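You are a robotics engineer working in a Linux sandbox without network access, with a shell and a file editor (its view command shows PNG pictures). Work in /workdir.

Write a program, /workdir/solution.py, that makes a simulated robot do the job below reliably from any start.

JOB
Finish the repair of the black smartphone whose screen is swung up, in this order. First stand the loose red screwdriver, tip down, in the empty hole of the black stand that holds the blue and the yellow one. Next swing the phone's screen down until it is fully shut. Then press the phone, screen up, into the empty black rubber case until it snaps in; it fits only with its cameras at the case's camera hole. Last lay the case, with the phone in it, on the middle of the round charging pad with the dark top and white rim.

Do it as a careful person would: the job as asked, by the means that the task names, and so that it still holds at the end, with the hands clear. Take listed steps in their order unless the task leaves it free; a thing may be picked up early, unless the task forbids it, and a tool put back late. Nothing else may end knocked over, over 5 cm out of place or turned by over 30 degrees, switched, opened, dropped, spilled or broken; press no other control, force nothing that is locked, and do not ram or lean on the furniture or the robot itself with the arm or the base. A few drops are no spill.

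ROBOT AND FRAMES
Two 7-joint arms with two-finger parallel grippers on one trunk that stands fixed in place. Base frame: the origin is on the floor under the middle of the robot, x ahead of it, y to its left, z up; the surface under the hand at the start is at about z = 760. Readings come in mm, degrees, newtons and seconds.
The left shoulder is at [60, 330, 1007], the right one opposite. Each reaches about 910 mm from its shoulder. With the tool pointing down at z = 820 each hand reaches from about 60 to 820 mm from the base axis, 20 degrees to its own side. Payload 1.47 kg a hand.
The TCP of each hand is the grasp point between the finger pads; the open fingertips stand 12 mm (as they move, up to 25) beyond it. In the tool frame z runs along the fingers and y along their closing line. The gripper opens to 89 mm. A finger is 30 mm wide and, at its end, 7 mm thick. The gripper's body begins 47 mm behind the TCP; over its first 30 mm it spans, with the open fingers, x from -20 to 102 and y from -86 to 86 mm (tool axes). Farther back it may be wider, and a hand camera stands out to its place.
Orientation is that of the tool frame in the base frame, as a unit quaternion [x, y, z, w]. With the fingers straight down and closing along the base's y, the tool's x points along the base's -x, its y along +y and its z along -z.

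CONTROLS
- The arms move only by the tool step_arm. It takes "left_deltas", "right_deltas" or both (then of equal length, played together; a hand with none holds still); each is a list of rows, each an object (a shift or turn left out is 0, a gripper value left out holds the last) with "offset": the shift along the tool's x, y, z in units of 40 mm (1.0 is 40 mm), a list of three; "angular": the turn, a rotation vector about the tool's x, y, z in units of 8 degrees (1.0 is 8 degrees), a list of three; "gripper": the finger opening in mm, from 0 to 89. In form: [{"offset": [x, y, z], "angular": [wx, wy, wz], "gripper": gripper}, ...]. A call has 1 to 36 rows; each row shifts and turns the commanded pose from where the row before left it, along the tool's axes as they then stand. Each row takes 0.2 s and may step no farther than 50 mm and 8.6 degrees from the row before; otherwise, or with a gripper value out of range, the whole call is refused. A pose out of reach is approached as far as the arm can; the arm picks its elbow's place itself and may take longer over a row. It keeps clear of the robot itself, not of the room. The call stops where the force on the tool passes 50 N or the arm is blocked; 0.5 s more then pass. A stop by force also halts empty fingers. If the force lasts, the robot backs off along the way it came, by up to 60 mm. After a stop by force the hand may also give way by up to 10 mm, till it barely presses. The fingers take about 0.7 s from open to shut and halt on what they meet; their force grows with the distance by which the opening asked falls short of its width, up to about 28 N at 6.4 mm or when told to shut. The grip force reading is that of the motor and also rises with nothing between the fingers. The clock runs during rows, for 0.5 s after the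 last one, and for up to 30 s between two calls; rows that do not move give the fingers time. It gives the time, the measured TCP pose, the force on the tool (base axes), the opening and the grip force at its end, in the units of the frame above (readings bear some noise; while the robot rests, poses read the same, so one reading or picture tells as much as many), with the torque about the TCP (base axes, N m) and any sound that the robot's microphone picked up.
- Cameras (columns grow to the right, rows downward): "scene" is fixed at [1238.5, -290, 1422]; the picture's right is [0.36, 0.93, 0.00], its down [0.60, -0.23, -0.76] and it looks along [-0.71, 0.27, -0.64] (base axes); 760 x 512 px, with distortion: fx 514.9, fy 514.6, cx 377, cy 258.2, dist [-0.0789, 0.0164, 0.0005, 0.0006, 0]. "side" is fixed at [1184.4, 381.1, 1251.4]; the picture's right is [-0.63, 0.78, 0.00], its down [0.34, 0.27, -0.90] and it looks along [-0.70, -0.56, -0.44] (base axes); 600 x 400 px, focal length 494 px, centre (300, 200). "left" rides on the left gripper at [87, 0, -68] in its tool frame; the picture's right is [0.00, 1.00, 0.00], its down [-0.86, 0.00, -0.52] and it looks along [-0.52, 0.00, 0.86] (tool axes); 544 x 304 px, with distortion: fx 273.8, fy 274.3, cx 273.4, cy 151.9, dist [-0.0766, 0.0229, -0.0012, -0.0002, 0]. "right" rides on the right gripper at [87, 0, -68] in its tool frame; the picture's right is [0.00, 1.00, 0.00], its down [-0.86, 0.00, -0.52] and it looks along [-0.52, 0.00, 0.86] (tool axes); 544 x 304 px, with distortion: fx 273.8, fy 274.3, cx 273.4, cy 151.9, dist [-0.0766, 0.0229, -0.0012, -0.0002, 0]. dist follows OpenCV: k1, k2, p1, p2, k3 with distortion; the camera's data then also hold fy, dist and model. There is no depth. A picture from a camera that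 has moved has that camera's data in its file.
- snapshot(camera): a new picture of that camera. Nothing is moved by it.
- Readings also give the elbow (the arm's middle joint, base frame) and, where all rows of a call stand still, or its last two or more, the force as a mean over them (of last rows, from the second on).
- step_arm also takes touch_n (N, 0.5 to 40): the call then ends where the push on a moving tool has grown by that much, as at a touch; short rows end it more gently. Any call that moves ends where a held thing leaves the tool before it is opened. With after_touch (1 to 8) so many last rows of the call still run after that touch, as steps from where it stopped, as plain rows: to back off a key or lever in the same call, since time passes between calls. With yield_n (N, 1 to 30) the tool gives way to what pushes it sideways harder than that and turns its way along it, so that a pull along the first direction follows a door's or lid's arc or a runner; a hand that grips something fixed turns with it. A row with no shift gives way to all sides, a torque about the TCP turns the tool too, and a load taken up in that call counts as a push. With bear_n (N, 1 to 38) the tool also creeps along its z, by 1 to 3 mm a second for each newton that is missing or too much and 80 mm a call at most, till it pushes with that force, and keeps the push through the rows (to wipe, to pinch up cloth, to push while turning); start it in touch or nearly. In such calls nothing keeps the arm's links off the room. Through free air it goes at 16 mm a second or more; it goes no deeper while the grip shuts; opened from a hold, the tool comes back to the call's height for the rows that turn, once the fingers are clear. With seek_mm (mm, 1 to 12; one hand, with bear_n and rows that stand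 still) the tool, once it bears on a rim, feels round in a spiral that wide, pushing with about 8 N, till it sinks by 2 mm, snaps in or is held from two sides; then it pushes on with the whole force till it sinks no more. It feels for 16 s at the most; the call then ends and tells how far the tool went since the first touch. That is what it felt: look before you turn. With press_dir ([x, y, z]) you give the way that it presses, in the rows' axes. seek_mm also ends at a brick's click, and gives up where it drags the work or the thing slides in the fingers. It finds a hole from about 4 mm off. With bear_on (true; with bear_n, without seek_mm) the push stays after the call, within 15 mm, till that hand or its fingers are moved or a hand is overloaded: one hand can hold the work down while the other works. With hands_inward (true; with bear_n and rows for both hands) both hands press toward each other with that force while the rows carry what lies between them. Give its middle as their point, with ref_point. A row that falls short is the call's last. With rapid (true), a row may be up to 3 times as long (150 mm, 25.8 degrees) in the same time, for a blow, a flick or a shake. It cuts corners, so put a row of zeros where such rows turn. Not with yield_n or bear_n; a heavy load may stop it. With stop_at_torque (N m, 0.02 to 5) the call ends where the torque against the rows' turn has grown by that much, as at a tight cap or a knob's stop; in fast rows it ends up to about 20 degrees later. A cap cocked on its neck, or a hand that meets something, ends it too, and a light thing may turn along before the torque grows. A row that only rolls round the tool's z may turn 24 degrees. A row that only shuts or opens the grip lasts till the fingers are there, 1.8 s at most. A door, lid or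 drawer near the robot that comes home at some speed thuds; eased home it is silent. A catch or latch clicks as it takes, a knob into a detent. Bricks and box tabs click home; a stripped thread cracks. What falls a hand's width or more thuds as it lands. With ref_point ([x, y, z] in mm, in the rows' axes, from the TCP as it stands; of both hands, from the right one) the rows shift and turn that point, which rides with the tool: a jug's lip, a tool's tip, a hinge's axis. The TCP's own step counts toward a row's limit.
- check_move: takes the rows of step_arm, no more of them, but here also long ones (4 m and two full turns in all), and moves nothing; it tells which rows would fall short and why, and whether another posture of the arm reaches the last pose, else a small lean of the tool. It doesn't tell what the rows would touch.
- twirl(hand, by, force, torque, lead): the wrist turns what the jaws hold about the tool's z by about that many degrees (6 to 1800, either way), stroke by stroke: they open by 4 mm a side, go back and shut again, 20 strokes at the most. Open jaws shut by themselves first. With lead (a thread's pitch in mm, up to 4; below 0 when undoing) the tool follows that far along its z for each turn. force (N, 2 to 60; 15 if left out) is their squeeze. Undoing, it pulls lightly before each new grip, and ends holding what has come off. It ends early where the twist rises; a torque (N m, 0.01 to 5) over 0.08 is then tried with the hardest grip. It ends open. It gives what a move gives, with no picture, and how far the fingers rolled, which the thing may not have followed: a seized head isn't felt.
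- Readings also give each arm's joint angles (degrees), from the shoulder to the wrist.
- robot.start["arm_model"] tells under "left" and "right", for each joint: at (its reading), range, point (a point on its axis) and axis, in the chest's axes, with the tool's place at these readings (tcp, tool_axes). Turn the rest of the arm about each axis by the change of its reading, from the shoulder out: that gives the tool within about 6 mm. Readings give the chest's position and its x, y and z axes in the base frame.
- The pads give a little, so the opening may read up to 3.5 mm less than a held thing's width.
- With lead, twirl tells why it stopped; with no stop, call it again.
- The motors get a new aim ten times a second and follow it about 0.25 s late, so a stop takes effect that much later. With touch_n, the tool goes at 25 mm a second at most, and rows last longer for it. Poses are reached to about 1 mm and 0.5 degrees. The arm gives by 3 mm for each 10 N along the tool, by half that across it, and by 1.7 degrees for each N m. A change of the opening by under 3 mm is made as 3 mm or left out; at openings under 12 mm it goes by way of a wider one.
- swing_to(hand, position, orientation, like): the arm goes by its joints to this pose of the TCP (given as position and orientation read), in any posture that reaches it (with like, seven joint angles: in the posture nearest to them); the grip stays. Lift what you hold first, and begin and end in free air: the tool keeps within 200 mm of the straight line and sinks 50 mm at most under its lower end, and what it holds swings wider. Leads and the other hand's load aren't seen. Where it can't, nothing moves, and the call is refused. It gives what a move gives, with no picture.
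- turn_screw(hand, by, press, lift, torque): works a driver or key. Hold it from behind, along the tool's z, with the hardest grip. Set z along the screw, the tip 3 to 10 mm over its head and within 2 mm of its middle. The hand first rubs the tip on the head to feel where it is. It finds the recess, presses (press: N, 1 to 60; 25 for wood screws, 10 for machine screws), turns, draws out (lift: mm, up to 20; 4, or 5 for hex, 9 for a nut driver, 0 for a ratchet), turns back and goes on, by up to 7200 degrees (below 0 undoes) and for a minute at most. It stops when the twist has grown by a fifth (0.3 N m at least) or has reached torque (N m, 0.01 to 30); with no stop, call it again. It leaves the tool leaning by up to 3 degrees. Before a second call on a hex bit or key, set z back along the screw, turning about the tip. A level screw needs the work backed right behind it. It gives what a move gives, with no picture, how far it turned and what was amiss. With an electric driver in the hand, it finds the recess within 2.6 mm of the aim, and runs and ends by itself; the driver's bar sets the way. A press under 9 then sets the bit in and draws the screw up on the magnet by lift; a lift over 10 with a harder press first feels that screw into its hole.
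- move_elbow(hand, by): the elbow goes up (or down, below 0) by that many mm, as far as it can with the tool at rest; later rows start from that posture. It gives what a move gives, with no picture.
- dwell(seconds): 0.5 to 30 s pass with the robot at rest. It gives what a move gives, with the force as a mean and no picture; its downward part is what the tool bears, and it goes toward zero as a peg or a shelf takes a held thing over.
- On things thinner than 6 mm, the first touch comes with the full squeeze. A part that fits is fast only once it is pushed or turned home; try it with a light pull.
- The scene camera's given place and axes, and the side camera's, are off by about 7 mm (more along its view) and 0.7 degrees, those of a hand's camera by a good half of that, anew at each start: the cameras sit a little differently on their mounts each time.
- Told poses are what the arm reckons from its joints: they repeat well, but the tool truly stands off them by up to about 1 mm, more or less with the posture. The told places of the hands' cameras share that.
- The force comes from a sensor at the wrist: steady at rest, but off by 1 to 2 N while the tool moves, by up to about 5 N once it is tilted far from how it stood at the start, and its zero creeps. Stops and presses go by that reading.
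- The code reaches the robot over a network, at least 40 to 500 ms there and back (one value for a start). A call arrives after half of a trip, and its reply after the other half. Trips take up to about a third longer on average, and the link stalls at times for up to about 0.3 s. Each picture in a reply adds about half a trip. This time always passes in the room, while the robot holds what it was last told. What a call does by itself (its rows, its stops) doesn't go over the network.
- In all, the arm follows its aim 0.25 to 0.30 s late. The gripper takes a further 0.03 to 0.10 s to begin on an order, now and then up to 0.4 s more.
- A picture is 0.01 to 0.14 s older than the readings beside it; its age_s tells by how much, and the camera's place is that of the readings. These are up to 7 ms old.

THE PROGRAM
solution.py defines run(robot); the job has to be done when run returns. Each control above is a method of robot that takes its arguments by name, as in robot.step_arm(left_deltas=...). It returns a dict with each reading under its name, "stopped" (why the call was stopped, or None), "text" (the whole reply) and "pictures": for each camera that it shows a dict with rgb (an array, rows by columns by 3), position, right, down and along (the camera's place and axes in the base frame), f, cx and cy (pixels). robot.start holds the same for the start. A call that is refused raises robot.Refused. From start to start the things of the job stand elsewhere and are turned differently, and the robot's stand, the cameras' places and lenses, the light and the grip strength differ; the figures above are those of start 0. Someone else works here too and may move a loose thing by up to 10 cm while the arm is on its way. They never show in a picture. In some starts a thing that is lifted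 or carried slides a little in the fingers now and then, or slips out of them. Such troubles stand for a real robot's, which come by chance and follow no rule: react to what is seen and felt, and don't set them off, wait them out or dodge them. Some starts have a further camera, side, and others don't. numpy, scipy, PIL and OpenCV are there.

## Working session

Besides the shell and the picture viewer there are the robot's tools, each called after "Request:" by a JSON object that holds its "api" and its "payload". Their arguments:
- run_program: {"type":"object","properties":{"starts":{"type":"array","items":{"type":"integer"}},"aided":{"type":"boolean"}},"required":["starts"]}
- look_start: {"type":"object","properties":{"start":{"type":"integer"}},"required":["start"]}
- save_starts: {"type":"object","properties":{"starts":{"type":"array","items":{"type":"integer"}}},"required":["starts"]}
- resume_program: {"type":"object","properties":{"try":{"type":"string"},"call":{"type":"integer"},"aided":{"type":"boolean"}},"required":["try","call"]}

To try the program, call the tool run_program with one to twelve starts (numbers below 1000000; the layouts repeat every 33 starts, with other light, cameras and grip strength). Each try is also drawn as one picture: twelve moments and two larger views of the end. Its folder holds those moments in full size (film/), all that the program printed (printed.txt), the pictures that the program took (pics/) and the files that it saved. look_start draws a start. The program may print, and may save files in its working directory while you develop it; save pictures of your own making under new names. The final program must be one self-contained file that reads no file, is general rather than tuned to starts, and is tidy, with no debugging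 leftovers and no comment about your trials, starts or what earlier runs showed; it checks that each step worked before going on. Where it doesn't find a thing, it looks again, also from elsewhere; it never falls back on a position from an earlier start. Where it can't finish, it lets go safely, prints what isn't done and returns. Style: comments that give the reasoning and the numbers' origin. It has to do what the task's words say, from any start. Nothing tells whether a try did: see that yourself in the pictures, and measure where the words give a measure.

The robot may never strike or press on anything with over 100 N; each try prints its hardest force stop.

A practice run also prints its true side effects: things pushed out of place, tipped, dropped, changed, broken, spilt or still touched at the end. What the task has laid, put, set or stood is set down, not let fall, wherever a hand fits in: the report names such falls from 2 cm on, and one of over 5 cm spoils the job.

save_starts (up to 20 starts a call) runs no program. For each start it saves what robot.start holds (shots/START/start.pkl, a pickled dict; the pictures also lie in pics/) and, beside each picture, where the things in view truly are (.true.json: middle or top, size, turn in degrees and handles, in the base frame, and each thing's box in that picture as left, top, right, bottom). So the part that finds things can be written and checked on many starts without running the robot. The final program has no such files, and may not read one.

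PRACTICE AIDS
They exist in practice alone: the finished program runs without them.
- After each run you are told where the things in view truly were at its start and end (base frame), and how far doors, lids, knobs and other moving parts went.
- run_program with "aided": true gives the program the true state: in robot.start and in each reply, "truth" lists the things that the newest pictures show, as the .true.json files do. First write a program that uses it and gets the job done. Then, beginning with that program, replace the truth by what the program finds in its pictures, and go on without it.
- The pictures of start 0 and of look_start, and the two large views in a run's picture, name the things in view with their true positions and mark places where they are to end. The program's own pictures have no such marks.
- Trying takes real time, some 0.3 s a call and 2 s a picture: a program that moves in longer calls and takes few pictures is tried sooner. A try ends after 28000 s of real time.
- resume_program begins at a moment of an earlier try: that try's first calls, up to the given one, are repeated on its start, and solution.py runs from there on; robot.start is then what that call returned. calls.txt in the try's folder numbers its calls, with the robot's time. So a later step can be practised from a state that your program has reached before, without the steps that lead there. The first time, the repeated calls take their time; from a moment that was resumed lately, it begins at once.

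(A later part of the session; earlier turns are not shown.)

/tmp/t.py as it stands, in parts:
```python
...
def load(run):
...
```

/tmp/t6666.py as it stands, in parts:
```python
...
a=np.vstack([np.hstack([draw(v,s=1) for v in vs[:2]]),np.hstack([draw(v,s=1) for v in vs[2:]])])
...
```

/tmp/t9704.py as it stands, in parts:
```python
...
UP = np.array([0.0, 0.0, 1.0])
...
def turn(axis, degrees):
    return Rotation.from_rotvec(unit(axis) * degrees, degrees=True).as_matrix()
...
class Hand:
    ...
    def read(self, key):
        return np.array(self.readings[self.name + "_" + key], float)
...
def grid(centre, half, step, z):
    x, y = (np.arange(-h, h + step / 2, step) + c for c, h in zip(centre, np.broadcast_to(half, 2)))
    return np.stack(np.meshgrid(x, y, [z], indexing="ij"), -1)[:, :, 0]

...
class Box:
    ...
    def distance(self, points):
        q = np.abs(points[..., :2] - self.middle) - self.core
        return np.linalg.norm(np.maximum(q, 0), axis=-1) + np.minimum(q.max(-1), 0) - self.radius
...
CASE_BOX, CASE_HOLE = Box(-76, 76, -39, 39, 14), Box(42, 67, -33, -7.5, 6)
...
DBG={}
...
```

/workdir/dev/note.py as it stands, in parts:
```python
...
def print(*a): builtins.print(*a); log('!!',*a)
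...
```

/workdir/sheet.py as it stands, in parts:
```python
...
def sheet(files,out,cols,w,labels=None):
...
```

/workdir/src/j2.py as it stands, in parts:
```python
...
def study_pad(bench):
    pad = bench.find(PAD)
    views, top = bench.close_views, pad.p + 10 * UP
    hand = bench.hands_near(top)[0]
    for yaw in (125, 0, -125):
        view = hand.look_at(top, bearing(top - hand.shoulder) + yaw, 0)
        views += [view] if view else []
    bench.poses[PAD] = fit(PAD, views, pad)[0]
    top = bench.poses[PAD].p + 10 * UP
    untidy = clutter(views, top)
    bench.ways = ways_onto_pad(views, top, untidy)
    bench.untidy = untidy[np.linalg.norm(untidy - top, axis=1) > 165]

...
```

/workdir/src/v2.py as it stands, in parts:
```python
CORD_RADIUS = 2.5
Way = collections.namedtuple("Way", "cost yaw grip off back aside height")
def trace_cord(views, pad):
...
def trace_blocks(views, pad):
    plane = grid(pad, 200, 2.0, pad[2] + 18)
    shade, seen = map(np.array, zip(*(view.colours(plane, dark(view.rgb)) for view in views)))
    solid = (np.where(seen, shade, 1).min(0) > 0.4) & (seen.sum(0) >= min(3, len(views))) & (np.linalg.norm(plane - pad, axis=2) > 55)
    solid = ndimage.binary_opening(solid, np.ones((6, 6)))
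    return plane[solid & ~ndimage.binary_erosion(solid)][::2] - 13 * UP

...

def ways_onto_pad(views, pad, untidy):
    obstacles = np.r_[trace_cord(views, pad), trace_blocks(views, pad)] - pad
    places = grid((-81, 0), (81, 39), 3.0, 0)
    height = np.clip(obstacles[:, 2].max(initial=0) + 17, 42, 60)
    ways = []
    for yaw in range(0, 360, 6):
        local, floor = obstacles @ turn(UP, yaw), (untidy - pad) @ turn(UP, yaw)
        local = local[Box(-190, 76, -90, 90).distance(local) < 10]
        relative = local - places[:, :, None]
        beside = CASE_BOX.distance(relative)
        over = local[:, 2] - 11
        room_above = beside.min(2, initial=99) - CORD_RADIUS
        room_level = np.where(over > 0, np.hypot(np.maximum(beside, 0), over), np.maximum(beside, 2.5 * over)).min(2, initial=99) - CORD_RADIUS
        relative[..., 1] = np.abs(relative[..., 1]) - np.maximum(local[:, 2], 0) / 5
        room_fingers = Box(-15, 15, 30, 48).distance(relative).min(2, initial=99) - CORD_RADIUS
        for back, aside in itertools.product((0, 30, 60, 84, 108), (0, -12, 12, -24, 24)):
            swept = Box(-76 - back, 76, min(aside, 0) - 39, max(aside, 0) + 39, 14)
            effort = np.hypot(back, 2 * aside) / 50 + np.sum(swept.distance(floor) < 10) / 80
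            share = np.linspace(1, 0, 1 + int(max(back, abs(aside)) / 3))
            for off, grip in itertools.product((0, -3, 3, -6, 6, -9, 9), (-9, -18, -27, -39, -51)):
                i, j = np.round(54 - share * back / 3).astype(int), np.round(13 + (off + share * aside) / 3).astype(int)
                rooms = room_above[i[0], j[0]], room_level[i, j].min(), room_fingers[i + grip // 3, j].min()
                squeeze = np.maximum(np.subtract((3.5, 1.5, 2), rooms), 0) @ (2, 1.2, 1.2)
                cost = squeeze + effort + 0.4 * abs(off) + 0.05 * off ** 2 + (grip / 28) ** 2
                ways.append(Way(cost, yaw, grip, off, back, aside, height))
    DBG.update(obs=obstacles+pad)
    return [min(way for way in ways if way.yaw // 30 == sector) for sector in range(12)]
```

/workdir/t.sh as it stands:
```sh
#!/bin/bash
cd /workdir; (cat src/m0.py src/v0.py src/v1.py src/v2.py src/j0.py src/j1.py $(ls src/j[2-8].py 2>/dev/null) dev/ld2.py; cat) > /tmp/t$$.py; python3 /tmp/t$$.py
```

```bash
cd /workdir && cat src/j1.py src/j9.py dev/note.py dev/padset.py dev/ld2.py lg.sh lg2.sh
```

```text
DRIVER_TIP = np.array([-55.0, 0.0, 6.0])
SOCKET_FLOOR = TABLE + 4
LOW = TABLE + 38

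def rod_in(socket, colour, views):
    tops = grid(socket, 24, 2.0, TABLE + 110).reshape(-1, 1, 3)
    foot = socket + 33 * UP
    rods = foot + (tops - foot) * np.linspace(0.2, 1, 16)[:, None]
    scores = np.prod([colour(view.colours(rods)[0]).mean(1) for view in views], axis=0) ** (1 / len(views))
    return scores.max(), np.average(tops[:, 0], axis=0, weights=np.maximum(scores - 0.9 * scores.max(), 1e-9))

def check_stand(bench):
    stand = bench.find(STAND)
    sockets = stand.point([[x, 0, 0] for x in SOCKETS])
    rods = {colour: [rod_in(socket, colour, bench.close_views) for socket in sockets] for colour in (red, blue, yellow)}
    empty, b, y = max(itertools.permutations(range(3)), key=lambda order: rods[blue][order[1]][0] + rods[yellow][order[2]][0])
    note('sockets', STAND, stand, [[round(float(r[0]), 2) for r in c] for c in rods.values()])
    bench.rods = np.array([*sockets, rods[red][empty][1], rods[blue][b][1], rods[yellow][y][1]])
    sides = [stand.yaw + a for a in ((180, 155, 205, 135, 225), (90, -90), (0, -25, 25, -45, 45))[empty]]
    return sockets[empty], sides, rods[red][empty][0] > 0.45

def driver_grip(driver, lean):
    R = tool(driver.yaw + 180, lean)
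    p = driver.point(DRIVER_TIP + [80 + 1.3 * (30 - lean), 0, 0]) - R @ [-10, 0, 20]
    lowest = np.radians(lean)
    return Pose(p, R).at_height(driver.point([25, 0, 0])[2] + 24.8 * np.cos(lowest) + 15 * np.sin(lowest) + 0.3)

def driver_upright(grip_pose, socket, side, tip_height):
    axis = grip_pose.R[:, 0]
    R = tool(side, np.degrees(np.arctan2(axis[0], -axis[2])))
    R = Rotation.from_rotvec(np.cross(R @ axis, UP)).as_matrix() @ R
    return Pose(np.r_[socket[:2], tip_height] - R @ grip_pose.point(DRIVER_TIP), R)

def watch_driver(hand):
    before = hand.pose * hand.grip_pose
    pose, support = fit(DRIVER, [hand.look(past_load=False)], before, np.array([8, 3, 2, 0.02, 5, 3, 1]), (12, 8, 5, 3, 1.5, 1.5))
    note('watch', DRIVER, pose, round(support, 2), before.local(pose.point(DRIVER_TIP)) - DRIVER_TIP)
    if support < 0.35:
        raise Trouble("the screwdriver has shifted in the fingers")
    hand.grip_pose = hand.pose.inverse() * pose

def way_round_screen(phone, start, goal):
    middle, room = np.array([0, -42]), np.array([165, 80])
    ends = [(phone.local(point)[:2] - middle) / room for point in (start, goal)]
    first, last = (np.arctan2(x, -y) for x, y in ends)
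    sign = np.copysign(1, last - first)
    joins, leaves = (sign * np.arccos(1 / max(np.hypot(*end), 1)) for end in ends)
    return [phone.point([*middle + room * [np.sin(a), -np.cos(a)], 0]) for a in np.arange(first + joins, last - leaves, sign / 2)]

def carry_to_socket(hand, phone, socket, sides):
    start = hand.pose
    spots = [spot for spot in (start.p, *way_round_screen(phone, start.p, socket)) if apart(spot, socket) > 160]
    spots += [socket + 160 * heading(bearing(spot - socket)) for spot in spots[-1:]]
    low = [start, *(Pose(spot, start.R).at_height(start.p[2]) for spot in spots[1:])]
    for side, tilt_last in itertools.product(sides, (False, True)):
        over = driver_upright(hand.grip_pose, socket, side, TABLE + 110)
        poses = [*low[1:], low[-1].at_least(over.p[2]), *[Pose(over.p + 30 * UP, tool(side))] * tilt_last, over, over + -50 * UP]
        laps = hand.plan([*poses, over + -106 * UP])
        if laps:
            note('carry', None, None, len(spots), side, tilt_last, laps)
            hand.go(*poses, laps=laps, step=30, angle=7)
            return side
    raise Trouble(f"the {hand.name} arm can't carry the screwdriver to the stand")

def fetch_driver(bench, phone, driver):
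    driver, spot = level(driver, driver.p[2]), bench.bare_spot
    tall = np.r_[bench.rods, phone.point(grid((0, -45), (70, 0), 10, 84))[:, 0]]
    spots = [driver.p, *way_round_screen(phone, driver.p, spot.p), spot.p]
    options, short = [], wrap(spot.yaw - driver.yaw)
    for flip, swing in itertools.product((0, 180), (short, short - np.copysign(360, short))):
        hold = Pose([12, 0, fingertip(28) + 1], tool(flip))
        route = [Pose(p, turn(UP, driver.yaw + swing * t)).at_height(LOW) for p, t in zip(spots, np.linspace(0, 1, len(spots)))]
        room = min(box.distance((driver * hold).local(tall)).min() for box in HAND_OUTLINE)
        options.append((max(10 - room, 0) / 3 + abs(swing) / 90, (hold, route), [pose * hold for pose in (driver + 70 * UP, driver, *route)]))
    hand, (hold, route) = bench.choose(options)
    hand.set_opening(28)
    hand.touch(driver * hold + -8 * UP, 2.5, step=3)
    hand.grasp(DRIVER, hand.pose * hold.inverse())
    hand.go(hand.placing(route[0]), step=10)
    hand.go(*map(hand.placing, route[1:]), step=30, angle=7)
    hand.touch(hand.placing(spot + -5 * UP), 2.5, step=3)
    hand.release()
    bench.poses[DRIVER] = spot
    hand.rise(CRUISE)

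def feel_into_socket(hand, socket, side):
    def at(height, deeper=0.0, across=0.0):
        return driver_upright(hand.grip_pose, socket + turn(UP, side) @ [deeper, across, 0], side, TABLE + height)

    hand.go(at(50))
    if hand.touch(at(25), step=3):
        raise Trouble("the screwdriver's tip missed the hole")
    for spot in sorted(itertools.product(np.arange(-4.8, 5, 1.6), (0, -1.4, 1.4)), key=lambda spot: np.hypot(spot[0], 2.5 * spot[1])):
        hand.go(at(24.5, *spot))
        met = hand.touch(at(15, *spot), 2.5, step=1)
        note('peck', DRIVER, hand.pose * hand.grip_pose, np.array(spot), met, (hand.pose * hand.grip_pose).point(DRIVER_TIP) - socket, hand.read('force'))
        if not met:
            return hand.touch(at(2, *spot), 2.5, step=1.5)
    raise Trouble("the screwdriver's handle won't enter the hole")

def stand_driver(bench):
    socket, sides, standing = check_stand(bench)
    if standing:
        return
    phone = bench.poses.get(OPEN_PHONE) or bench.find(OPEN_PHONE)
    driver, spot = bench.find(DRIVER), bench.bare_spot
    if spot and (apart(driver.p, spot.p) > 60 or abs(wrap(driver.yaw - spot.yaw)) > 30):
        fetch_driver(bench, phone, driver)
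        driver = bench.find(DRIVER)
    driver = bench.poses[DRIVER] = level(driver)
    options = []
    for lean, side in itertools.product((30, 20), sides):
        grip = driver_grip(driver, lean)
        over, home = (driver_upright(grip.inverse() * driver, socket, side, z) for z in (TABLE + 110, SOCKET_FLOOR))
        options.append((len(options) / 2, (lean, side), [grip + 60 * UP, grip, grip.at_height(over.p[2]), over, home, home + -70 * home.R[:, 2]]))
    hand, (lean, side) = bench.choose(options)
    hand.set_opening(35)
    bench.close_in(hand, DRIVER, lambda pose: driver_grip(pose, lean) + 60 * UP)
    hand.go(driver_grip(bench.poses[DRIVER], lean) + 20 * UP)
    driver = bench.close_in(hand, DRIVER, lambda pose: driver_grip(pose, lean) + 20 * UP)
    grip = driver_grip(driver, lean)
    hand.touch(grip + -1 * UP)
    hand.grasp(DRIVER, driver + (hand.pose.p[2] - grip.p[2]) * UP)
    bench.bare_spot = spot or driver + -25 * driver.R[:, 0]
    hand.go(hand.placing((hand.pose * hand.grip_pose).at_height(LOW)), step=10)

    side = carry_to_socket(hand, phone, socket, sorted(sides, key=lambda other: other != side))
    watch_driver(hand)
    feel_into_socket(hand, socket, side)
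    driver = hand.pose * hand.grip_pose
    neck = red(hand.look(past_load=False).colours(driver.point(grid((-27, 0), (3, 2), 1.0, 6)))[0]).mean()
    note('inserted', DRIVER, driver, driver.point(DRIVER_TIP) - socket, neck)
    if neck > 0.3:
        raise Trouble("the screwdriver didn't go into the hole")
    hand.release()
    hand.go(hand.pose + -70 * hand.pose.R[:, 2], step=20)
    bench.poses[DRIVER] = Pose(socket, np.eye(3))
    if not check_stand(bench)[2]:
        raise Trouble("the screwdriver isn't in the stand")


def screen_arc(phone, flip):
    R = tool(phone.yaw + flip)
    spots = [(0, -45 + 58 * np.cos(a), 8 + 58 * np.sin(a)) for a in np.radians(np.arange(125, 14, -10))]
    spots = [(0, 0, 105), (*spots[0][:2], 105), *spots, (0, 29, 18)]
    return [Pose(phone.point(spot) + fingertip(0) * UP, R) for spot in spots]

def shut_screen(bench):
    lowered = bench.poses.get(SHUT_PHONE)
    phone = lowered and not bench.inspect(OPEN_PHONE, lowered) and bench.inspect(SHUT_PHONE, lowered)
    is_up = not phone
    phone = phone or bench.find(OPEN_PHONE)
    hand, flip = bench.choose([(0, flip, screen_arc(phone, flip)[::7]) for flip in (0, 180)])
    hand.set_opening(0)
    if is_up:
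        phone = bench.close_in(hand, OPEN_PHONE, lambda pose: screen_arc(pose, flip)[0])
        hand.sounds.clear()
        hand.go(*screen_arc(phone, flip)[1:3], step=20)
        hand.go(*screen_arc(phone, flip)[3:], step=7)
        bench.poses[SHUT_PHONE] = phone
    latch = screen_arc(phone, flip)[-1]
    hand.go(latch, step=20)
    hand.touch(latch + -14 * UP)
    note('screen touch', None, None, hand.pose.p[2] - fingertip(0) - TABLE, hand.sounds)
    lies_flat = not is_up and hand.pose.p[2] < latch.p[2] - 8
    latched = hand.press_until("click") or lies_flat
    if not latched:
        raise Trouble("the screen didn't click shut")


def let_go(bench):
    for hand in bench.hands:
        if hand.holds:
            try:
                hand.put_back()
            except Trouble:
                if hand.holds:
                    hand.move([hand.pose.at_height(TABLE + 10)], step=3, touch_n=3)
        if hand.load:
            bench.poses[hand.load] = level(hand.pose * hand.grip_pose)
            hand.release()
        hand.rise(CRUISE)


STEPS = [("stand the red screwdriver in its hole", stand_driver), ("shut the phone's screen", shut_screen),
         ("press the phone into its case", case_phone), ("lay the case on the charging pad", lay_on_pad)]

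def run(robot):
    bench = Bench(robot)
    for number, (name, step) in enumerate(STEPS):
        for bench.attempt in range(10):
            try:
                step(bench)
                break
            except (Trouble, robot.Refused) as trouble:
                print(f"Trying to {name}: {trouble}.")
                let_go(bench)
        else:
            print("Not done: " + "; ".join(name for name, _ in STEPS[number:]) + ".")
            break
    for hand in bench.hands:
        hand.park()

import builtins, pickle, time
np.set_printoptions(precision=1, suppress=True, linewidth=200)
_log=open('log.txt','w'); _T={}; _S={'t':0,'n':0}
def log(*a): builtins.print('t%.0f #%d'%(_S['t'],_S['n']),*a,file=_log,flush=True)
def print(*a): builtins.print(*a); log('!!',*a)
_NAMES={'case':('black phone case',180),'phone in its case':('black phone case',180),'open phone':('black smartphone',180),'shut phone':('black smartphone',180),'red screwdriver':('red precision screwdriver',-90),'driver stand':('black driver stand',90),'charging pad':('charging pad',0)}
def note(tag,model,pose,*a):
    s=''
    if tag=='way':
        *a,route,hold=a; t=_T.get('black driver stand')
        if t:
            R=turn(UP,t['yaw']+135); b=np.array(t['centre'],float)+R@[367,50,0]; L=path(route[0],route[1:],[0]*9,10,5)
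            a+=['bottle',min(CASE_BOX.distance(p.local(b)) for p in L)-25,min(box.distance((p*hold).local(b)) for p in L for box in HAND_OUTLINE)-25]
    if model is not None:
        n,dy=_NAMES[model.name]; t=_T.get(n); s='%s %s yaw %.1f'%(model.name,pose.p,pose.yaw)
        if t:
            c=np.array(t.get('centre',t.get('top')),float); mid=pose.point([0,0,6 if model is DRIVER else 3])
            s+=' ERR %s %.1f tilt %s/%.0f'%(mid-c,(pose.yaw-t['yaw']-dy+model.turns/2)%model.turns-model.turns/2,t.get('tilt'),np.degrees(np.arcsin(np.clip(pose.R[2,0],-1,1))))
    log(tag,s,*[round(x,2) if isinstance(x,float) else x for x in a])
class _Spy:
    def __init__(s,robot): s.r=robot; s.start=robot.start; s.Refused=robot.Refused; s.see(robot.start)
    def see(s,r):
        _S['t']=r.get('t',_S['t'])
        for t in r.get('truth') or []: _T[t['name']]=t
    def __getattr__(s,n):
        def f(**k):
            _S['n']+=1
            try: r=getattr(s.r,n)(**k)
            except s.r.Refused as e: log('   refused',n,k.get('hand'),np.array(k.get('position',0)),str(e)[:90]); raise
            s.see(r)
            if n=='snapshot': _S['pic']=r['pictures'][k['camera']]
            if n=='check_move' and any('short' in x for x in r): log('   short',list(k)[0],r['text'][:110].replace('\n',' '))
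            if r.get('stopped') and 'as much as was asked' not in r['stopped']: log('   STOP',r['stopped'][:100])
            if r.get('heard'): log('   heard',r['heard'])
            if n in('swing_to','step_arm'):
                h=k.get('hand') or ('left' if 'left_deltas' in k else 'right'); q=np.array(r[h+'_joint angles'])
                if abs(q[2])>45 or abs(q[4])>70 or q[5]<10 or abs(q[6])>170: log('   posture',n,h,np.array(r[h+'_position']),q.round())
            return r
        return f
_views=[]
_look=Hand.look
def _mylook(self,past_load=True):
    v=_look(self,past_load); _views.append(dict(pic=_S['pic'],n=_S['n'],hand=self.name,p=self.pose.p,R=self.pose.R,w=self.opening,cam=(self.camera.p,self.camera.R),load=self.load and self.load.name,grip=self.load and (self.grip_pose.p,self.grip_pose.R),truth={k:_T[k] for k,_ in _NAMES.values() if k in _T},q=self.read('joint angles')))
    return v
Hand.look=_mylook
_run=run
def run(robot):
    t=time.time()
    try: _run(_Spy(robot))
    finally:
        pickle.dump(_views,open('views.pkl','wb')); log('end, real %.0f s'%(time.time()-t))
import re
def pad_views(run):
    V=loadv(run); ns=sorted(V); n=None
    for l in open(run+'/log.txt'):
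        m=re.match(r't\d+ #(\d+) recognise charging pad \[(.*?)\]',l)
        if m and n is None: n=int(m[1]); pad=np.array(m[2].split(),float)
    if n is None: return None
    return [V[x] for x in ns if x<=n][-2:]+[V[x] for x in ns if x>n][:3],pad
import glob,json,sys,os,pickle
sys.path.insert(0,'/workdir')
from sheet import sheet
np.set_printoptions(precision=1, suppress=True, linewidth=170)
def note(*a): pass
def loadv(run):
    out={}
    for d in pickle.load(open(run+'/views.pkl','rb')):
        T=Pose(d['p'],d['R']); P=d['pic']
        cam=Pose(*d['cam']) if 'cam' in d else T.inverse()*Pose(P['position'],np.transpose([P[a] for a in ('right','down','along')]))*Pose(d['mount'][:3],spin(d['mount'][3:]))
        v=View(P,type('H',(),dict(pose=T,opening=d['w'],camera=cam))()); v.d=d; out[d['n']]=v
    return out
_NAMES={'case':('black phone case',180),'phone in its case':('black phone case',180),'open phone':('black smartphone',180),'shut phone':('black smartphone',180),'red screwdriver':('red precision screwdriver',-90),'driver stand':('black driver stand',90),'charging pad':('charging pad',0)}
def true_pose(v,m):
    n,dy=_NAMES[m.name]; t=v.d['truth'][n]; c=np.array(t.get('centre',t.get('top')),float)
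    c[2]-={'case':5,'phone in its case':5,'red screwdriver':6,'driver stand':21,'charging pad':10}.get(m.name,3)
    return Pose(c,turn(UP,t['yaw']+dy))
def draw(v,m=None,pose=None,s=2,mask=False):
    im=v.rgb[...,::-1].copy()
    if mask: im[v.clear==0]=im[v.clear==0]*0.6+[60,0,60]
    im=cv2.resize(np.clip(255*(im/255)**0.7,0,255).astype(np.uint8),None,fx=s,fy=s,interpolation=cv2.INTER_CUBIC)
    if m is not None:
        o=m.outline; eye=pose.local(v.place); f=((eye[:2]-o[:,:2])*o[:,4:]).sum(1)>0
        for u in v.pixels(pose.point(np.c_[o[:,:2],np.where(f,o[:,2],o[:,3])]))[0]: cv2.circle(im,tuple(int(x) for x in (u+0.5)*s),1,(0,255,255),-1)
    return im
def load15(run):
    def pic(f):
        d=json.load(open(f[:-4]+'.json')); d['rgb']=cv2.imread(f)[...,::-1]; return d
    D=json.load(open(run+'/data.json')); M={'left':np.zeros(6),'right':np.zeros(6)}
    fs=[f for f in sorted(glob.glob(run+'/pics/*.png')) if not os.path.basename(f).startswith('000')]
    V=[]
    for h in M:
        d=pic(f'{run}/pics/000_{h}.png'); R=tool(180); v=View(d,M[h],Pose(np.array(d['position'])-R@CAMERA_AT,R),89); v.tag='survey'; v.hand=h; V.append(v)
    for f,(tag,h,p,R,w) in zip(fs,D['tags']):
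        v=View(pic(f),M[h],Pose(p,np.array(R)),w); v.tag=tag; v.hand=h; V.append(v)
    for v in V: v.d={'truth':D['truth']}
    for h in M: calibrate([v for v in V if v.tag=='survey' and v.hand==h])
    return V
RUNS=sorted(glob.glob('/workdir/runs/015_*'))
def pairs_of(run):
    """(model, [two views]) for every 'recognise' line with a true pose nearby"""
    import re
    V=loadv(run); ns=sorted(V); out=[]
    M={m.name:m for m in (CASE,SHUT_PHONE,CASED_PHONE,OPEN_PHONE,DRIVER,STAND,PAD)}
    for l in open(run+'/log.txt'):
        m=re.match(r't\d+ #(\d+) recognise (.*?) \[(.*?)\] yaw (\S+) ERR \[(.*?)\]',l)
        if m:
            n=int(m[1]); e=np.array(m[5].split(),float); p=np.array(m[3].split(),float)
            if np.hypot(*e[:2])<8:
                k=[x for x in ns if x<=n][-2:]; out.append((M[m[2]],[V[x] for x in k],Pose(p,turn(UP,float(m[4]))),n))
    return V,out
#!/bin/bash
# condensed log of runs
for r in "$@"; do echo "== $r"; grep -v -E "guess|refused|posture|sockets|close_in|heard|recognise|screen touch" runs/$r/log.txt | sed -E 's/  +/ /g; s/\[ /[/g; s/ \]/]/g; s/(watch|peek|rise|seek|top|pressed|inserted|down|slid|laid|pad) [a-z ]+ \[[^]]*\] yaw [-0-9.]+/\1/' | cut -c1-150 | head -${N:-40}; done
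#!/bin/bash
# log from the first match of $2 on
sed -n "/$2/,\$p" runs/$1/log.txt | grep -v -E "guess|posture|sockets|heard|screen touch" | sed -E 's/  +/ /g; s/\[ /[/g; s/ \]/]/g; s/ (shut phone|phone in its case|red screwdriver) \[/ [/' | cut -c1-${W:-140} | head -${N:-40}
```

```bash
cd /workdir && cat sheet.py && ./t.sh <<'EOF'
P=pickle.load(open('dev/pads.pkl','rb'))
print(sorted(P)); k=sorted(P)[0]; print({a:(np.shape(b)) for a,b in P[k].items()} if isinstance(P[k],dict) else type(P[k]))
EOF
ls runs | awk -F_ '{print $1}' | uniq -c | tail -12; cat dev/x_off.py dev/x_drop.py
```

```text
import sys,cv2,numpy as np
def sheet(files,out,cols,w,labels=None):
    ims=[]
    for i,f in enumerate(files):
        im=cv2.imread(f) if isinstance(f,str) else f
        if im is None: im=np.zeros((100,150,3),np.uint8)
        im=cv2.resize(im,(w,int(im.shape[0]*w/im.shape[1])),interpolation=cv2.INTER_AREA if w<im.shape[1] else cv2.INTER_CUBIC)
        if labels: cv2.putText(im,str(labels[i]),(3,16),0,0.55,(0,255,255),2)
        ims.append(im)
    h=max(i.shape[0] for i in ims)
    rows=(len(ims)+cols-1)//cols
    S=np.zeros((rows*h,cols*w,3),np.uint8)
    for i,im in enumerate(ims): S[i//cols*h:i//cols*h+im.shape[0],i%cols*w:(i%cols+1)*w]=im
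    cv2.imwrite(out,S)
if __name__=='__main__':
    out,cols,w=sys.argv[1],int(sys.argv[2]),int(sys.argv[3])
    fs=sys.argv[4:]
    sheet(fs,out,cols,w,[f.split('/')[-1][:-4] for f in fs])
[0, 1, 2, 3, 4, 5, 6, 7, 8, 9, 10, 11, 12, 13, 14, 15, 16, 18, 19, 20, 22, 24, 25, 26, 27]
{'run': (), 'top': (3,), 'cord': (168, 3), 'blocks': (36, 3), 'untidy': (3533, 3), 'im': (301, 301, 3)}
      1 027
      6 028
      1 029
      1 030
      8 031
      6 032
      6 033
      6 034
      1 035
      6 036
      6 037
      5 038
# deliberate misplacement of the phone over the case
OFFS=[(0,3.5,0),(0,-3,0),(3,3,0),(0,0,3),(-4,-2.5,2),(0,6,0)]
_w=watch_phone; _U={}
def watch_phone(hand,case,reaches,least):
    if least and not _U.get('released'):
        if 'gp' in _U: hand.grip_pose=_U['gp']
        _w(hand,case,reaches,least); _U['gp']=hand.grip_pose
        x,y,a=_U['off']; hand.grip_pose=hand.grip_pose*Pose([-x,-y,0],turn(UP,-a)); log('OFF',x,y,a)
    else: _w(hand,case,reaches,least)
_ph=press_home
def press_home(*a):
    _U['released']=True; return _ph(*a)
_run0=_run
def _run(robot):
    key=round(robot.start['left_position'][2],1); log('key',key)
    import json
    _U['off']=OFFS[KEYS.index(key)] if key in KEYS else OFFS[0]

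    _run0(robot)
KEYS=[1085.5, 1054.2, 1052.2, 1065.7, 1028.6, 1085.3]
# deliberate drops: each model once, where it first comes within a random distance of its goal
_D={}
_move=Hand.move
def _dropmove(self,poses,laps=None,step=45,angle=8,**o):
    if self.holds and self.load in _D and not o:
        line=path(self.pose,poses,laps or [0]*len(poses),step,angle); goal,d=_D[self.load]
        fine=path(self.pose,poses,laps or [0]*len(poses),4,angle)
        g=np.array(_T[goal].get('centre',_T[goal].get('top')),float)
        hit=[i for i,p in enumerate(fine) if apart((p*self.grip_pose).p,g)<d and (p*self.grip_pose).p[2]>TABLE+18]
        if hit and hit[0]>0:
            k=int(np.argmin([np.linalg.norm(p.p-fine[hit[0]].p) for p in line]))
            self.send(to_rows(line[:max(k,1)]+path(line[max(k,1)-1],[fine[hit[0]]],[0],45,8)[1:])); self.trail+=[self.pose]
            log('DROP',self.load.name,d,(self.pose*self.grip_pose).p-g); del _D[self.load]
            self.send([{'gripper':min(self.opening+9,89)}]); self.send([{'gripper':0}]); return 'the held thing left the tool'
    return _move(self,poses,laps,step,angle,**o)
Hand.move=_dropmove
_run0=_run
def _run(robot):
    rng=np.random.default_rng(int(abs(sum(robot.start['left_position'])+sum(robot.start['right_position']))*10)+SEED)
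    if 'p' in WHAT: _D[SHUT_PHONE]=('black phone case',rng.uniform(*P_RANGE))
    if 'c' in WHAT: _D[CASED_PHONE]=('charging pad',rng.uniform(*C_RANGE))
    if 'd' in WHAT: _D[DRIVER]=('black driver stand',rng.uniform(*D_RANGE))
    else: STEPS[0]=('look',check_stand)
    _run0(robot)
SEED=2; WHAT='d'; P_RANGE=(5,60); C_RANGE=(10,300); D_RANGE=(60,420)
```

```bash
cd /workdir && ./t.sh <<'EOF'
P=pickle.load(open('dev/pads.pkl','rb'))
ims=[];lab=[]
for k in (13,15,20,24,25,27,16,3):
    d=P[k]; im=d['im']; im=cv2.resize(im,None,fx=1.5,fy=1.5); ims.append(im); lab.append(k)
sheet(ims,'v/a.png',4,450,lab)
for k in (13,15,20,24,25):
    c=P[k]['cord']; r=np.linalg.norm(c[:,:2],axis=1); o=np.argsort(r)[:1]
    near=c[r<55]; print(k,P[k]['run'],len(c),'nearest',c[o], 'z range near',near[:,2].min(initial=99),near[:,2].max(initial=-99))
EOF
```

```text
13 runs/024_start13 169 nearest [[ 23. -18.  11.]] z range near 0.0 17.0
15 runs/034_start15 443 nearest [[-19. -29.  16.]] z range near 0.0 19.0
20 runs/025_start20 170 nearest [[ 26. -21.   9.]] z range near -1.0 16.0
24 runs/033_start24 205 nearest [[ 24. -26.  12.]] z range near -1.0 16.0
25 runs/034_start25 235 nearest [[-33.  -3.  18.]] z range near -1.0 21.0
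```

View /workdir/v/a.png

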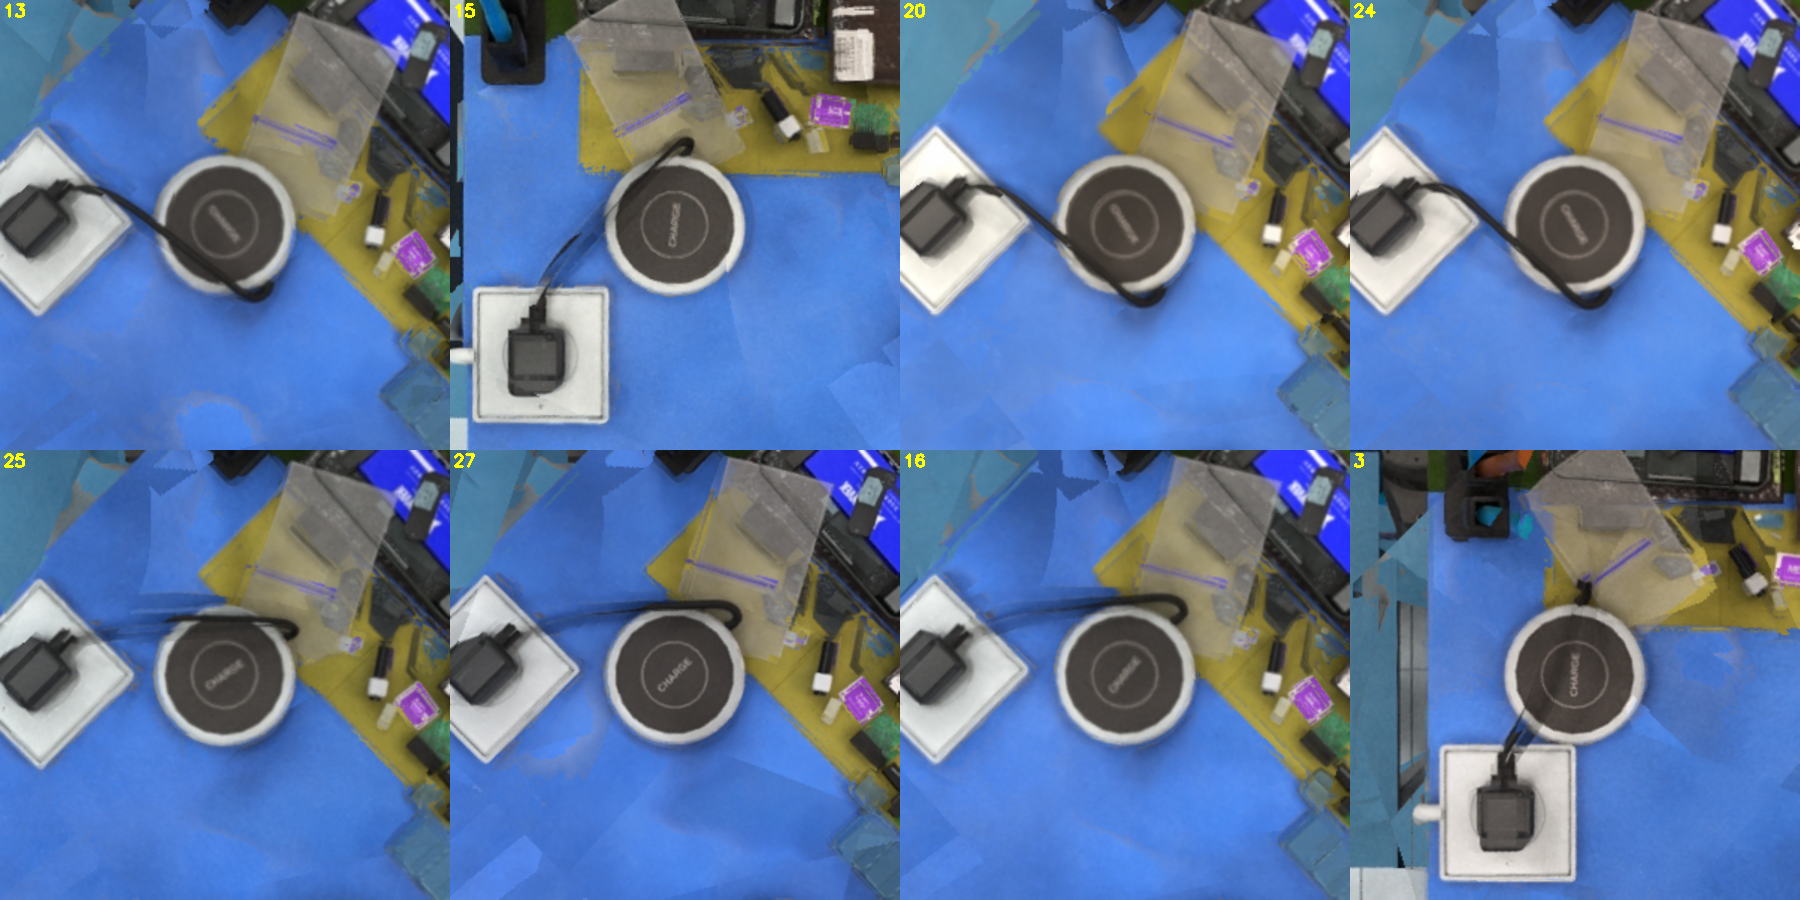

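```bash
cd /workdir && for r in 024_start13 025_start20 033_start24 034_start15 034_start25 $(ls -d runs/*start27 | tail -1 | cut -d/ -f2) $(ls -d runs/03[1-4]*start16 | tail -1 | cut -d/ -f2); do echo == $r; grep -E " way | down | slid | laid | pad charging|!!" runs/$r/log.txt | sed -E 's/  +/ /g; s/\[ /[/g' | cut -c1-170; done; ls runs/034_start25; cat runs/034_start25/printed.txt | tail -12 | cut -c1-400
```

```text
== 024_start13
t66 #34 !! Trying to stand the red screwdriver in its hole: the red screwdriver is not where it was.
t315 #150 way 23.4 (258, -51, -6, 30, -24) [4.1 -7.5 2.4] 0 right
t340 #162 down phone in its case [617.6 -150.8 771.1] yaw -101.9 ERR [-0.5 0.2 -1.9] 0.1 tilt 0/-0 True 1.2 [-0.6 -0.5 -1.5]
t345 #164 slid phone in its case [633.5 -184.5 771.6] yaw -101.9 ERR [-0.6 0.5 -2.4] 0.1 tilt 0/0 False [-0.2 0.3 1.4] [-0.9 0.1 -2.3]
t358 #173 laid phone in its case [635.1 -185.6 767.5] yaw -101.5 ERR [1.1 -0.6 -4.5] 0.5 tilt 1/0 0.95 1.3
t358 #173 pad charging pad [645.4 -184. 760. ] yaw -0.0 ERR [2.4 -1. -7. ] -0.0 tilt None/0 0.86 [-3.6 10. -7.2]
== 025_start20
t233 #126 way (np.float64(20.327917169607527), 252, -51, -6, 30, -24, array([10.3, -5. , 4.8]), 180) right cord top 29.99 bottle 96.16 38.44
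t252 #137 down phone in its case [656. -179.4 770.3] yaw -108.3 ERR [1. 0.6 -2.7] 0.7 tilt 0/-0 False [0.1 1.1 0.4] [0.1 -0.2 -0.5]
t255 #139 slid phone in its case [670. -216.2 770.8] yaw -107.9 ERR [0.9 0.8 -2.2] 0.1 tilt 0/0 False [0.5 0.2 0.8] [0. 0.2 -2.8]
t267 #148 laid phone in its case [670.5 -215.9 767.7] yaw -108.2 ERR [0.6 0.1 -4.3] -0.2 tilt 1/0 0.95 1.24
t267 #148 pad charging pad [677. -220.2 760. ] yaw -0.0 ERR [2. -0.2 -7. ] -0.0 tilt None/0 0.8 [2. 7.6 -7.6]
== 033_start24
t396 #192 way [16.8, 252.0, -51.0, 0.0, 30.0, -24.0, 42.0] 180 right bottle 91.97 24.8
t416 #204 down phone in its case [626.3 -147.7 771.7] yaw -108.1 ERR [0.3 1.3 -2.3] -0.1 tilt 0/0 True [0. 0.2 1.7] [0. -0.6 0. ]
t420 #206 slid phone in its case [640.3 -184. 771.8] yaw -108.1 ERR [1.3 1. -2.2] -0.1 tilt 0/-0 False [0.4 -0.1 1.8] [-0.4 0.1 -2.4]
t433 #214 laid phone in its case [640.4 -185.9 770. ] yaw -108.3 ERR [1.4 -0.9 -2. ] -0.3 tilt 1/0 0.0 green 280.1842
t433 #214 pad charging pad [638.2 -192.9 760. ] yaw 0.0 ERR [-9.8 -9.9 -7. ] 0.0 tilt None/-0 0.07 [7.3 0.1 -10. ]
== 034_start15
t120 #56 !! Trying to stand the red screwdriver in its hole: the red screwdriver slipped out of the fingers.
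t334 #156 !! Trying to press the phone into its case: the phone has shifted in the fingers.
t398 #190 !! Trying to press the phone into its case: the shut phone slipped out of the fingers.
t474 #236 !! Trying to press the phone into its case: the shut phone slipped out of the fingers.
t554 #270 way [11.3, 264.0, -18.0, 0.0, 60.0, 12.0, 60.0] 0 left bottle 36.79 54.55
t576 #282 down phone in its case [649.5 126.7 785.4] yaw -95.8 ERR [0.5 -0.3 4.4] 0.2 tilt 7/0 True [-0.6 -0.7 15.4] [-0.2 1.1 -0.8]
t580 #284 slid phone in its case [645.6 112.6 784.6] yaw -96.1 ERR [-0.4 -0.4 4.6] -0.1 tilt 7/1 True [13.7 43.5 14.6] [-0.4 0. 0.1]
t591 #292 laid phone in its case [646.1 115.3 770. ] yaw -96.4 ERR [0.1 -0.7 -1. ] -0.4 tilt 1/0 0.0 green 0.0
t591 #292 pad charging pad [633.6 70.6 760. ] yaw -0.0 ERR [-0.4 -1.4 -7. ] -0.0 tilt None/-0 0.74 [45.8 -7.4 -10. ]
t591 #292 !! Trying to lay the case on the charging pad: the case isn't flat on the middle of the pad.
t599 #296 laid phone in its case [646.1 115.4 770. ] yaw -96.5 ERR [0.1 -0.6 -1. ] -0.5 tilt 1/0 0.0 green 0.0
t599 #296 pad charging pad [633.5 70.6 760. ] yaw -0.0 ERR [-0.5 -1.4 -7. ] -0.0 tilt None/-0 0.75 [46. -7.4 -10. ]
t639 #317 slid phone in its case [632.8 70.3 772.2] yaw -96.0 ERR [-0.2 0.3 -1.8] -1.0 tilt 1/0 False [-0.7 -0.3 2.2] [0. 1.6 -2.4]
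t650 #325 laid phone in its case [633.4 69.5 770. ] yaw -95.4 ERR [0.4 -0.5 -2. ] -0.4 tilt 1/0 0.0 green 266.13025
t650 #325 pad charging pad [630.1 69.7 760. ] yaw -0.0 ERR [11.1 5.7 -7. ] -0.0 tilt None/-0 0.04 [0. -3.3 -10. ]
== 034_start25
t83 #41 !! Trying to stand the red screwdriver in its hole: the red screwdriver slipped out of the fingers.
t324 #161 way [5.9, 204.0, -9.0, 0.0, 60.0, 0.0, 42.0] 180 right bottle 42.32 -2.68
t340 #173 down phone in its case [691.8 -162.3 769.7] yaw -156.2 ERR [-0.1 -0.3 -2.3] -0.2 tilt 0/0 True [-0.2 -0.1 -0.3] [-0.2 -0.4 -1.3]
t345 #175 slid phone in its case [636.9 -186.6 770.9] yaw -155.8 ERR [-0.1 0.4 -2.1] 0.2 tilt 0/-0 False [-0.3 0. 0.9] [0. -0.1 -2.3]
t356 #183 laid phone in its case [637.2 -185.9 770. ] yaw -155.7 ERR [0.2 0.1 -2. ] 0.3 tilt 1/0 0.0 green 276.3529
t356 #183 pad charging pad [638. -186. 760.] yaw 0.0 ERR [18. -5. -7.] 0.0 tilt None/-0 0.01 [-0.7 0.4 -10. ]
== 033_start27
t372 #173 way [10.8, 264.0, -18.0, 6.0, 0.0, 12.0, 42.0] 180 right bottle 62.49 34.62
t382 #181 !! Trying to lay the case on the charging pad: the phone in its case slipped out of the fingers.
t405 #192 way [10.8, 264.0, -18.0, 6.0, 0.0, 12.0, 42.0] 180 right bottle 62.49 34.62
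t436 #210 !! Trying to lay the case on the charging pad: the phone in its case slipped out of the fingers.
t459 #221 way [11.3, 270.0, -9.0, 9.0, 0.0, 0.0, 42.0] 180 right bottle 52.91 39.9
t499 #242 down phone in its case [649.5 -183.2 773.4] yaw -90.1 ERR [0.5 0.8 0.4] -0.1 tilt 1/0 True [0.3 -0.4 3.4] [0.3 0.1 -1.4]
t509 #249 laid phone in its case [649.8 -182.8 770. ] yaw -90.1 ERR [-0.2 1.2 -2. ] -0.1 tilt 1/-0 0.0 green 268.9654
t509 #249 pad charging pad [639.7 -182.7 760. ] yaw 0.0 ERR [-0.3 1.3 -7. ] 0.0 tilt None/-0 0.68 [-0. -10.1 -10. ]
== 032_start16
t143 #66 !! Trying to press the phone into its case: the shut phone slipped out of the fingers.
t298 #179 !! Trying to press the phone into its case: the phone doesn't snap in.
t366 #214 way [7.4, 264.0, -18.0, 6.0, 0.0, 12.0, 42.0] 0 right bottle 36.52 17.94
t376 #224 !! Trying to lay the case on the charging pad: the phone in its case slipped out of the fingers.
t392 #234 way [7.4, 264.0, -18.0, 6.0, 0.0, 12.0, 42.0] 0 right bottle 36.52 17.98
t428 #255 down phone in its case [622.5 -220.3 770.2] yaw -96.4 ERR [0.5 -0.3 -1.8] -0.4 tilt 0/-0 True [-0.4 0.4 0.2] [-0.3 0. -1.8]
t430 #257 slid phone in its case [611. -219.8 771.4] yaw -95.9 ERR [-0.1 0.2 -1.6] 0.1 tilt 0/-0 False [-0. -0.4 1.4] [-0.2 -0.2 -2.4]
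t441 #265 laid phone in its case [611.2 -219.3 770. ] yaw -95.6 ERR [0.2 -0.3 -2. ] 0.4 tilt 1/-0 0.0 green 283.31268
t441 #265 pad charging pad [603.7 -219.1 760. ] yaw -0.0 ERR [-1.3 -0.1 -7. ] -0.0 tilt None/-0 0.93 [0.6 -7.5 -10. ]
calls.txt
film
film.png
log.txt
pics
printed.txt
solution.py
views.pkl
Trying to stand the red screwdriver in its hole: the red screwdriver slipped out of the fingers.
```

```bash
cd /workdir && cp -r src old/src_038 && python3 - <<'EOF'
s=open('src/v2.py').read()
a=s.index('def ways_onto_pad')
s=s[:a]+'''def ways_onto_pad(obstacles, untidy):
    places = grid((-81, 0), (81, 45), 3.0, 0)
    height = np.clip(obstacles[:, 2].max(initial=0) + 17, 42, 60)
    ways = []
    for yaw in range(0, 360, 6):
        local, floor = obstacles @ turn(UP, yaw), untidy @ turn(UP, yaw)
        local = local[Box(-190, 76, -95, 95).distance(local) < 10]
        relative = local - places[:, :, None]
        beside, over = CASE_BOX.distance(relative), local[:, 2] - 11
        under = np.where(over > 0, np.hypot(np.maximum(beside, 0), over), np.maximum(beside, 2.5 * over))
        relative[..., 1] = np.abs(relative[..., 1]) - np.maximum(local[:, 2], 0) / 5
        fingers = Box(-15, 15, 30, 48).distance(relative)
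        coming_down, sliding, gripping = (np.maximum(margin + CORD_RADIUS - room.min(2, initial=99), 0)
                                          for margin, room in ((3.5, beside), (1.5, under), (2, fingers)))
        for back, aside in itertools.product((0, 30, 60, 84, 108), (0, -15, 15, -30, 30)):
            swept = Box(-76 - back, 76, min(aside, 0) - 39, max(aside, 0) + 39, 14)
            effort = np.hypot(back, 2 * aside) / 50 + np.sum(swept.distance(floor) < 10) / 80
            share = np.linspace(1, 0, 1 + int(max(back, abs(aside)) / 3))
            for off, grip in itertools.product(range(-12, 13, 3), (-9, -18, -27, -39, -51)):
                i, j = np.round(54 - share * back / 3).astype(int), np.round(15 + (off + share * aside) / 3).astype(int)
                rubs = np.maximum(sliding[i, j], gripping[i + grip // 3, j])
                squeeze = 4 * coming_down[i[0], j[0]] + gripping[i[0] + grip // 3, j[0]] + 0.6 * rubs.sum() + 0.6 * rubs.max()
                cost = squeeze + effort + 0.3 * abs(off) + 0.04 * off ** 2 + (grip / 28) ** 2
                ways.append(Way(cost, yaw, grip, off, back, aside, height))
                DBG[ways[-1]]=(coming_down[i[0], j[0]], sliding[i,j].max(), sliding[i,j].sum(), gripping[i + grip // 3, j].max(),gripping[i + grip // 3, j].sum())
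    return [min(way for way in ways if way.yaw // 30 == sector) for sector in range(12)]
'''
open('src/v2.py','w').write(s)
s=open('src/j2.py').read()
s=s.replace("bench.ways = ways_onto_pad(views, top, untidy)","bench.ways = ways_onto_pad(np.r_[trace_cord(views, top), trace_blocks(views, top)] - top, untidy - top)")
open('src/j2.py','w').write(s)
EOF
./t.sh <<'EOF'
import time
P=pickle.load(open('dev/pads.pkl','rb'))
for k in sorted(P):
    d=P[k]; t=time.time(); W=sorted(ways_onto_pad(np.r_[d['cord'],d['blocks']],d['untidy']))
    print(k,'%.1fs'%(time.time()-t),' | '.join('%.1f y%d g%d o%d b%d a%d'%w[:6]+(' '+str(np.array(DBG[w])) if max(DBG[w])>0.5 else '') for w in W[:3]))
EOF
```

```text
0 5.1s 3.7 y270 g-18 o3 b0 a15 | 4.6 y264 g-18 o3 b0 a15 [0.  0.6 0.6 0.  0. ] | 4.7 y102 g-9 o-6 b0 a0
1 4.6s 1.0 y0 g-9 o0 b0 a0 | 1.0 y180 g-9 o0 b0 a0 | 1.0 y174 g-9 o0 b0 a0
2 5.3s 1.5 y90 g-9 o0 b0 a0 | 1.5 y270 g-9 o0 b0 a0 | 1.6 y120 g-9 o0 b0 a0
3 7.1s 2.2 y246 g-9 o0 b84 a0 | 2.6 y234 g-18 o0 b84 a0 | 4.1 y270 g-27 o0 b84 a0
4 5.2s 1.3 y102 g-9 o0 b0 a0 | 1.3 y282 g-9 o0 b0 a0 | 1.5 y84 g-9 o0 b0 a0
5 5.7s 1.3 y138 g-9 o0 b0 a0 | 1.3 y318 g-9 o0 b0 a0 | 1.4 y60 g-9 o0 b0 a0
6 4.6s 0.9 y48 g-9 o0 b0 a0 | 0.9 y228 g-9 o0 b0 a0 | 1.0 y60 g-9 o0 b0 a0
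7 5.3s 1.0 y24 g-9 o0 b0 a0 | 1.0 y204 g-9 o0 b0 a0 | 1.0 y30 g-9 o0 b0 a0
8 3.6s 1.0 y12 g-9 o0 b0 a0 | 1.0 y192 g-9 o0 b0 a0 | 1.1 y30 g-9 o0 b0 a0
9 4.0s 0.9 y0 g-9 o0 b0 a0 | 0.9 y180 g-9 o0 b0 a0 | 1.0 y174 g-9 o0 b0 a0
10 5.7s 3.6 y198 g-27 o0 b108 a0 | 4.0 y210 g-27 o0 b108 a0 | 4.1 y18 g-27 o0 b84 a0
11 6.6s 1.3 y144 g-9 o0 b0 a0 | 1.3 y324 g-9 o0 b0 a0 | 1.4 y48 g-9 o0 b0 a0
12 6.3s 2.8 y270 g-9 o3 b0 a0 | 2.8 y102 g-9 o-3 b0 a0 | 2.9 y264 g-9 o0 b0 a15
13 5.9s 22.2 y252 g-39 o-12 b0 a-30 [0.  4.  8.3 3.5 4.1] | 37.4 y48 g-39 o12 b0 a15 [ 0.  11.5 28.1 11.1 27.6] | 39.8 y234 g-51 o-6 b30 a-30 [ 0.  12.7 33.6  9.3 31.1]
14 6.0s 4.2 y240 g-27 o0 b30 a-15 | 4.8 y234 g-27 o-3 b0 a-15 | 8.7 y30 g-18 o9 b0 a15
15 9.0s 12.6 y294 g-39 o9 b0 a30 [0.  1.  1.9 0.  0. ] | 13.5 y300 g-51 o9 b0 a30 [0. 1. 1. 1. 1.] | 24.5 y144 g-39 o-12 b0 a-15 [ 0.   6.8 11.3  6.3  9.9]
16 6.4s 6.1 y264 g-18 o6 b0 a15 | 7.0 y270 g-9 o6 b0 a15 [0.  0.  0.  1.1 1.1] | 7.7 y96 g-9 o-9 b0 a0
18 6.8s 2.5 y240 g-18 o0 b84 a0 | 3.1 y234 g-27 o0 b84 a0 | 5.4 y72 g-39 o0 b108 a0
19 6.9s 2.6 y192 g-9 o0 b60 a15 | 3.5 y210 g-27 o0 b84 a0 | 7.4 y174 g-9 o6 b84 a15 [0.  0.5 1.4 0.  0. ]
20 6.5s 18.4 y246 g-27 o-12 b0 a-30 [0.  3.  4.8 2.5 2.5] | 25.6 y234 g-27 o-12 b0 a-15 [ 0.   0.   0.   7.1 14.7] | 25.7 y42 g-18 o12 b0 a15 [ 0.   7.9 14.8  7.9 14.6]
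22 5.0s 1.1 y24 g-9 o0 b0 a0 | 1.1 y204 g-9 o0 b0 a0 | 1.1 y210 g-9 o0 b0 a0
24 5.7s 14.4 y246 g-27 o-12 b0 a-15 [0.1 1.  1.  0.4 0.4] | 22.1 y234 g-18 o-12 b0 a-15 [ 0.   0.   0.   6.4 10.2] | 22.6 y42 g-18 o12 b0 a15 [ 0.   6.5 10.6  6.7 11. ]
25 6.3s 11.2 y234 g-27 o6 b30 a30 [0.  2.  3.7 0.1 0.1] | 11.2 y240 g-39 o3 b30 a30 [0.  2.4 5.1 1.1 1.1] | 25.1 y204 g-9 o12 b60 a30 [ 0.   3.  17.4  0.   0. ]
26 4.6s 1.0 y18 g-9 o0 b0 a0 | 1.0 y198 g-9 o0 b0 a0 | 1.0 y30 g-9 o0 b0 a0
27 6.9s 8.7 y264 g-18 o6 b0 a15 [0.  0.7 0.7 2.1 2.1] | 10.0 y270 g-9 o9 b0 a15 [0.  0.  0.  1.3 1.3] | 11.2 y96 g-9 o-12 b0 a0
```

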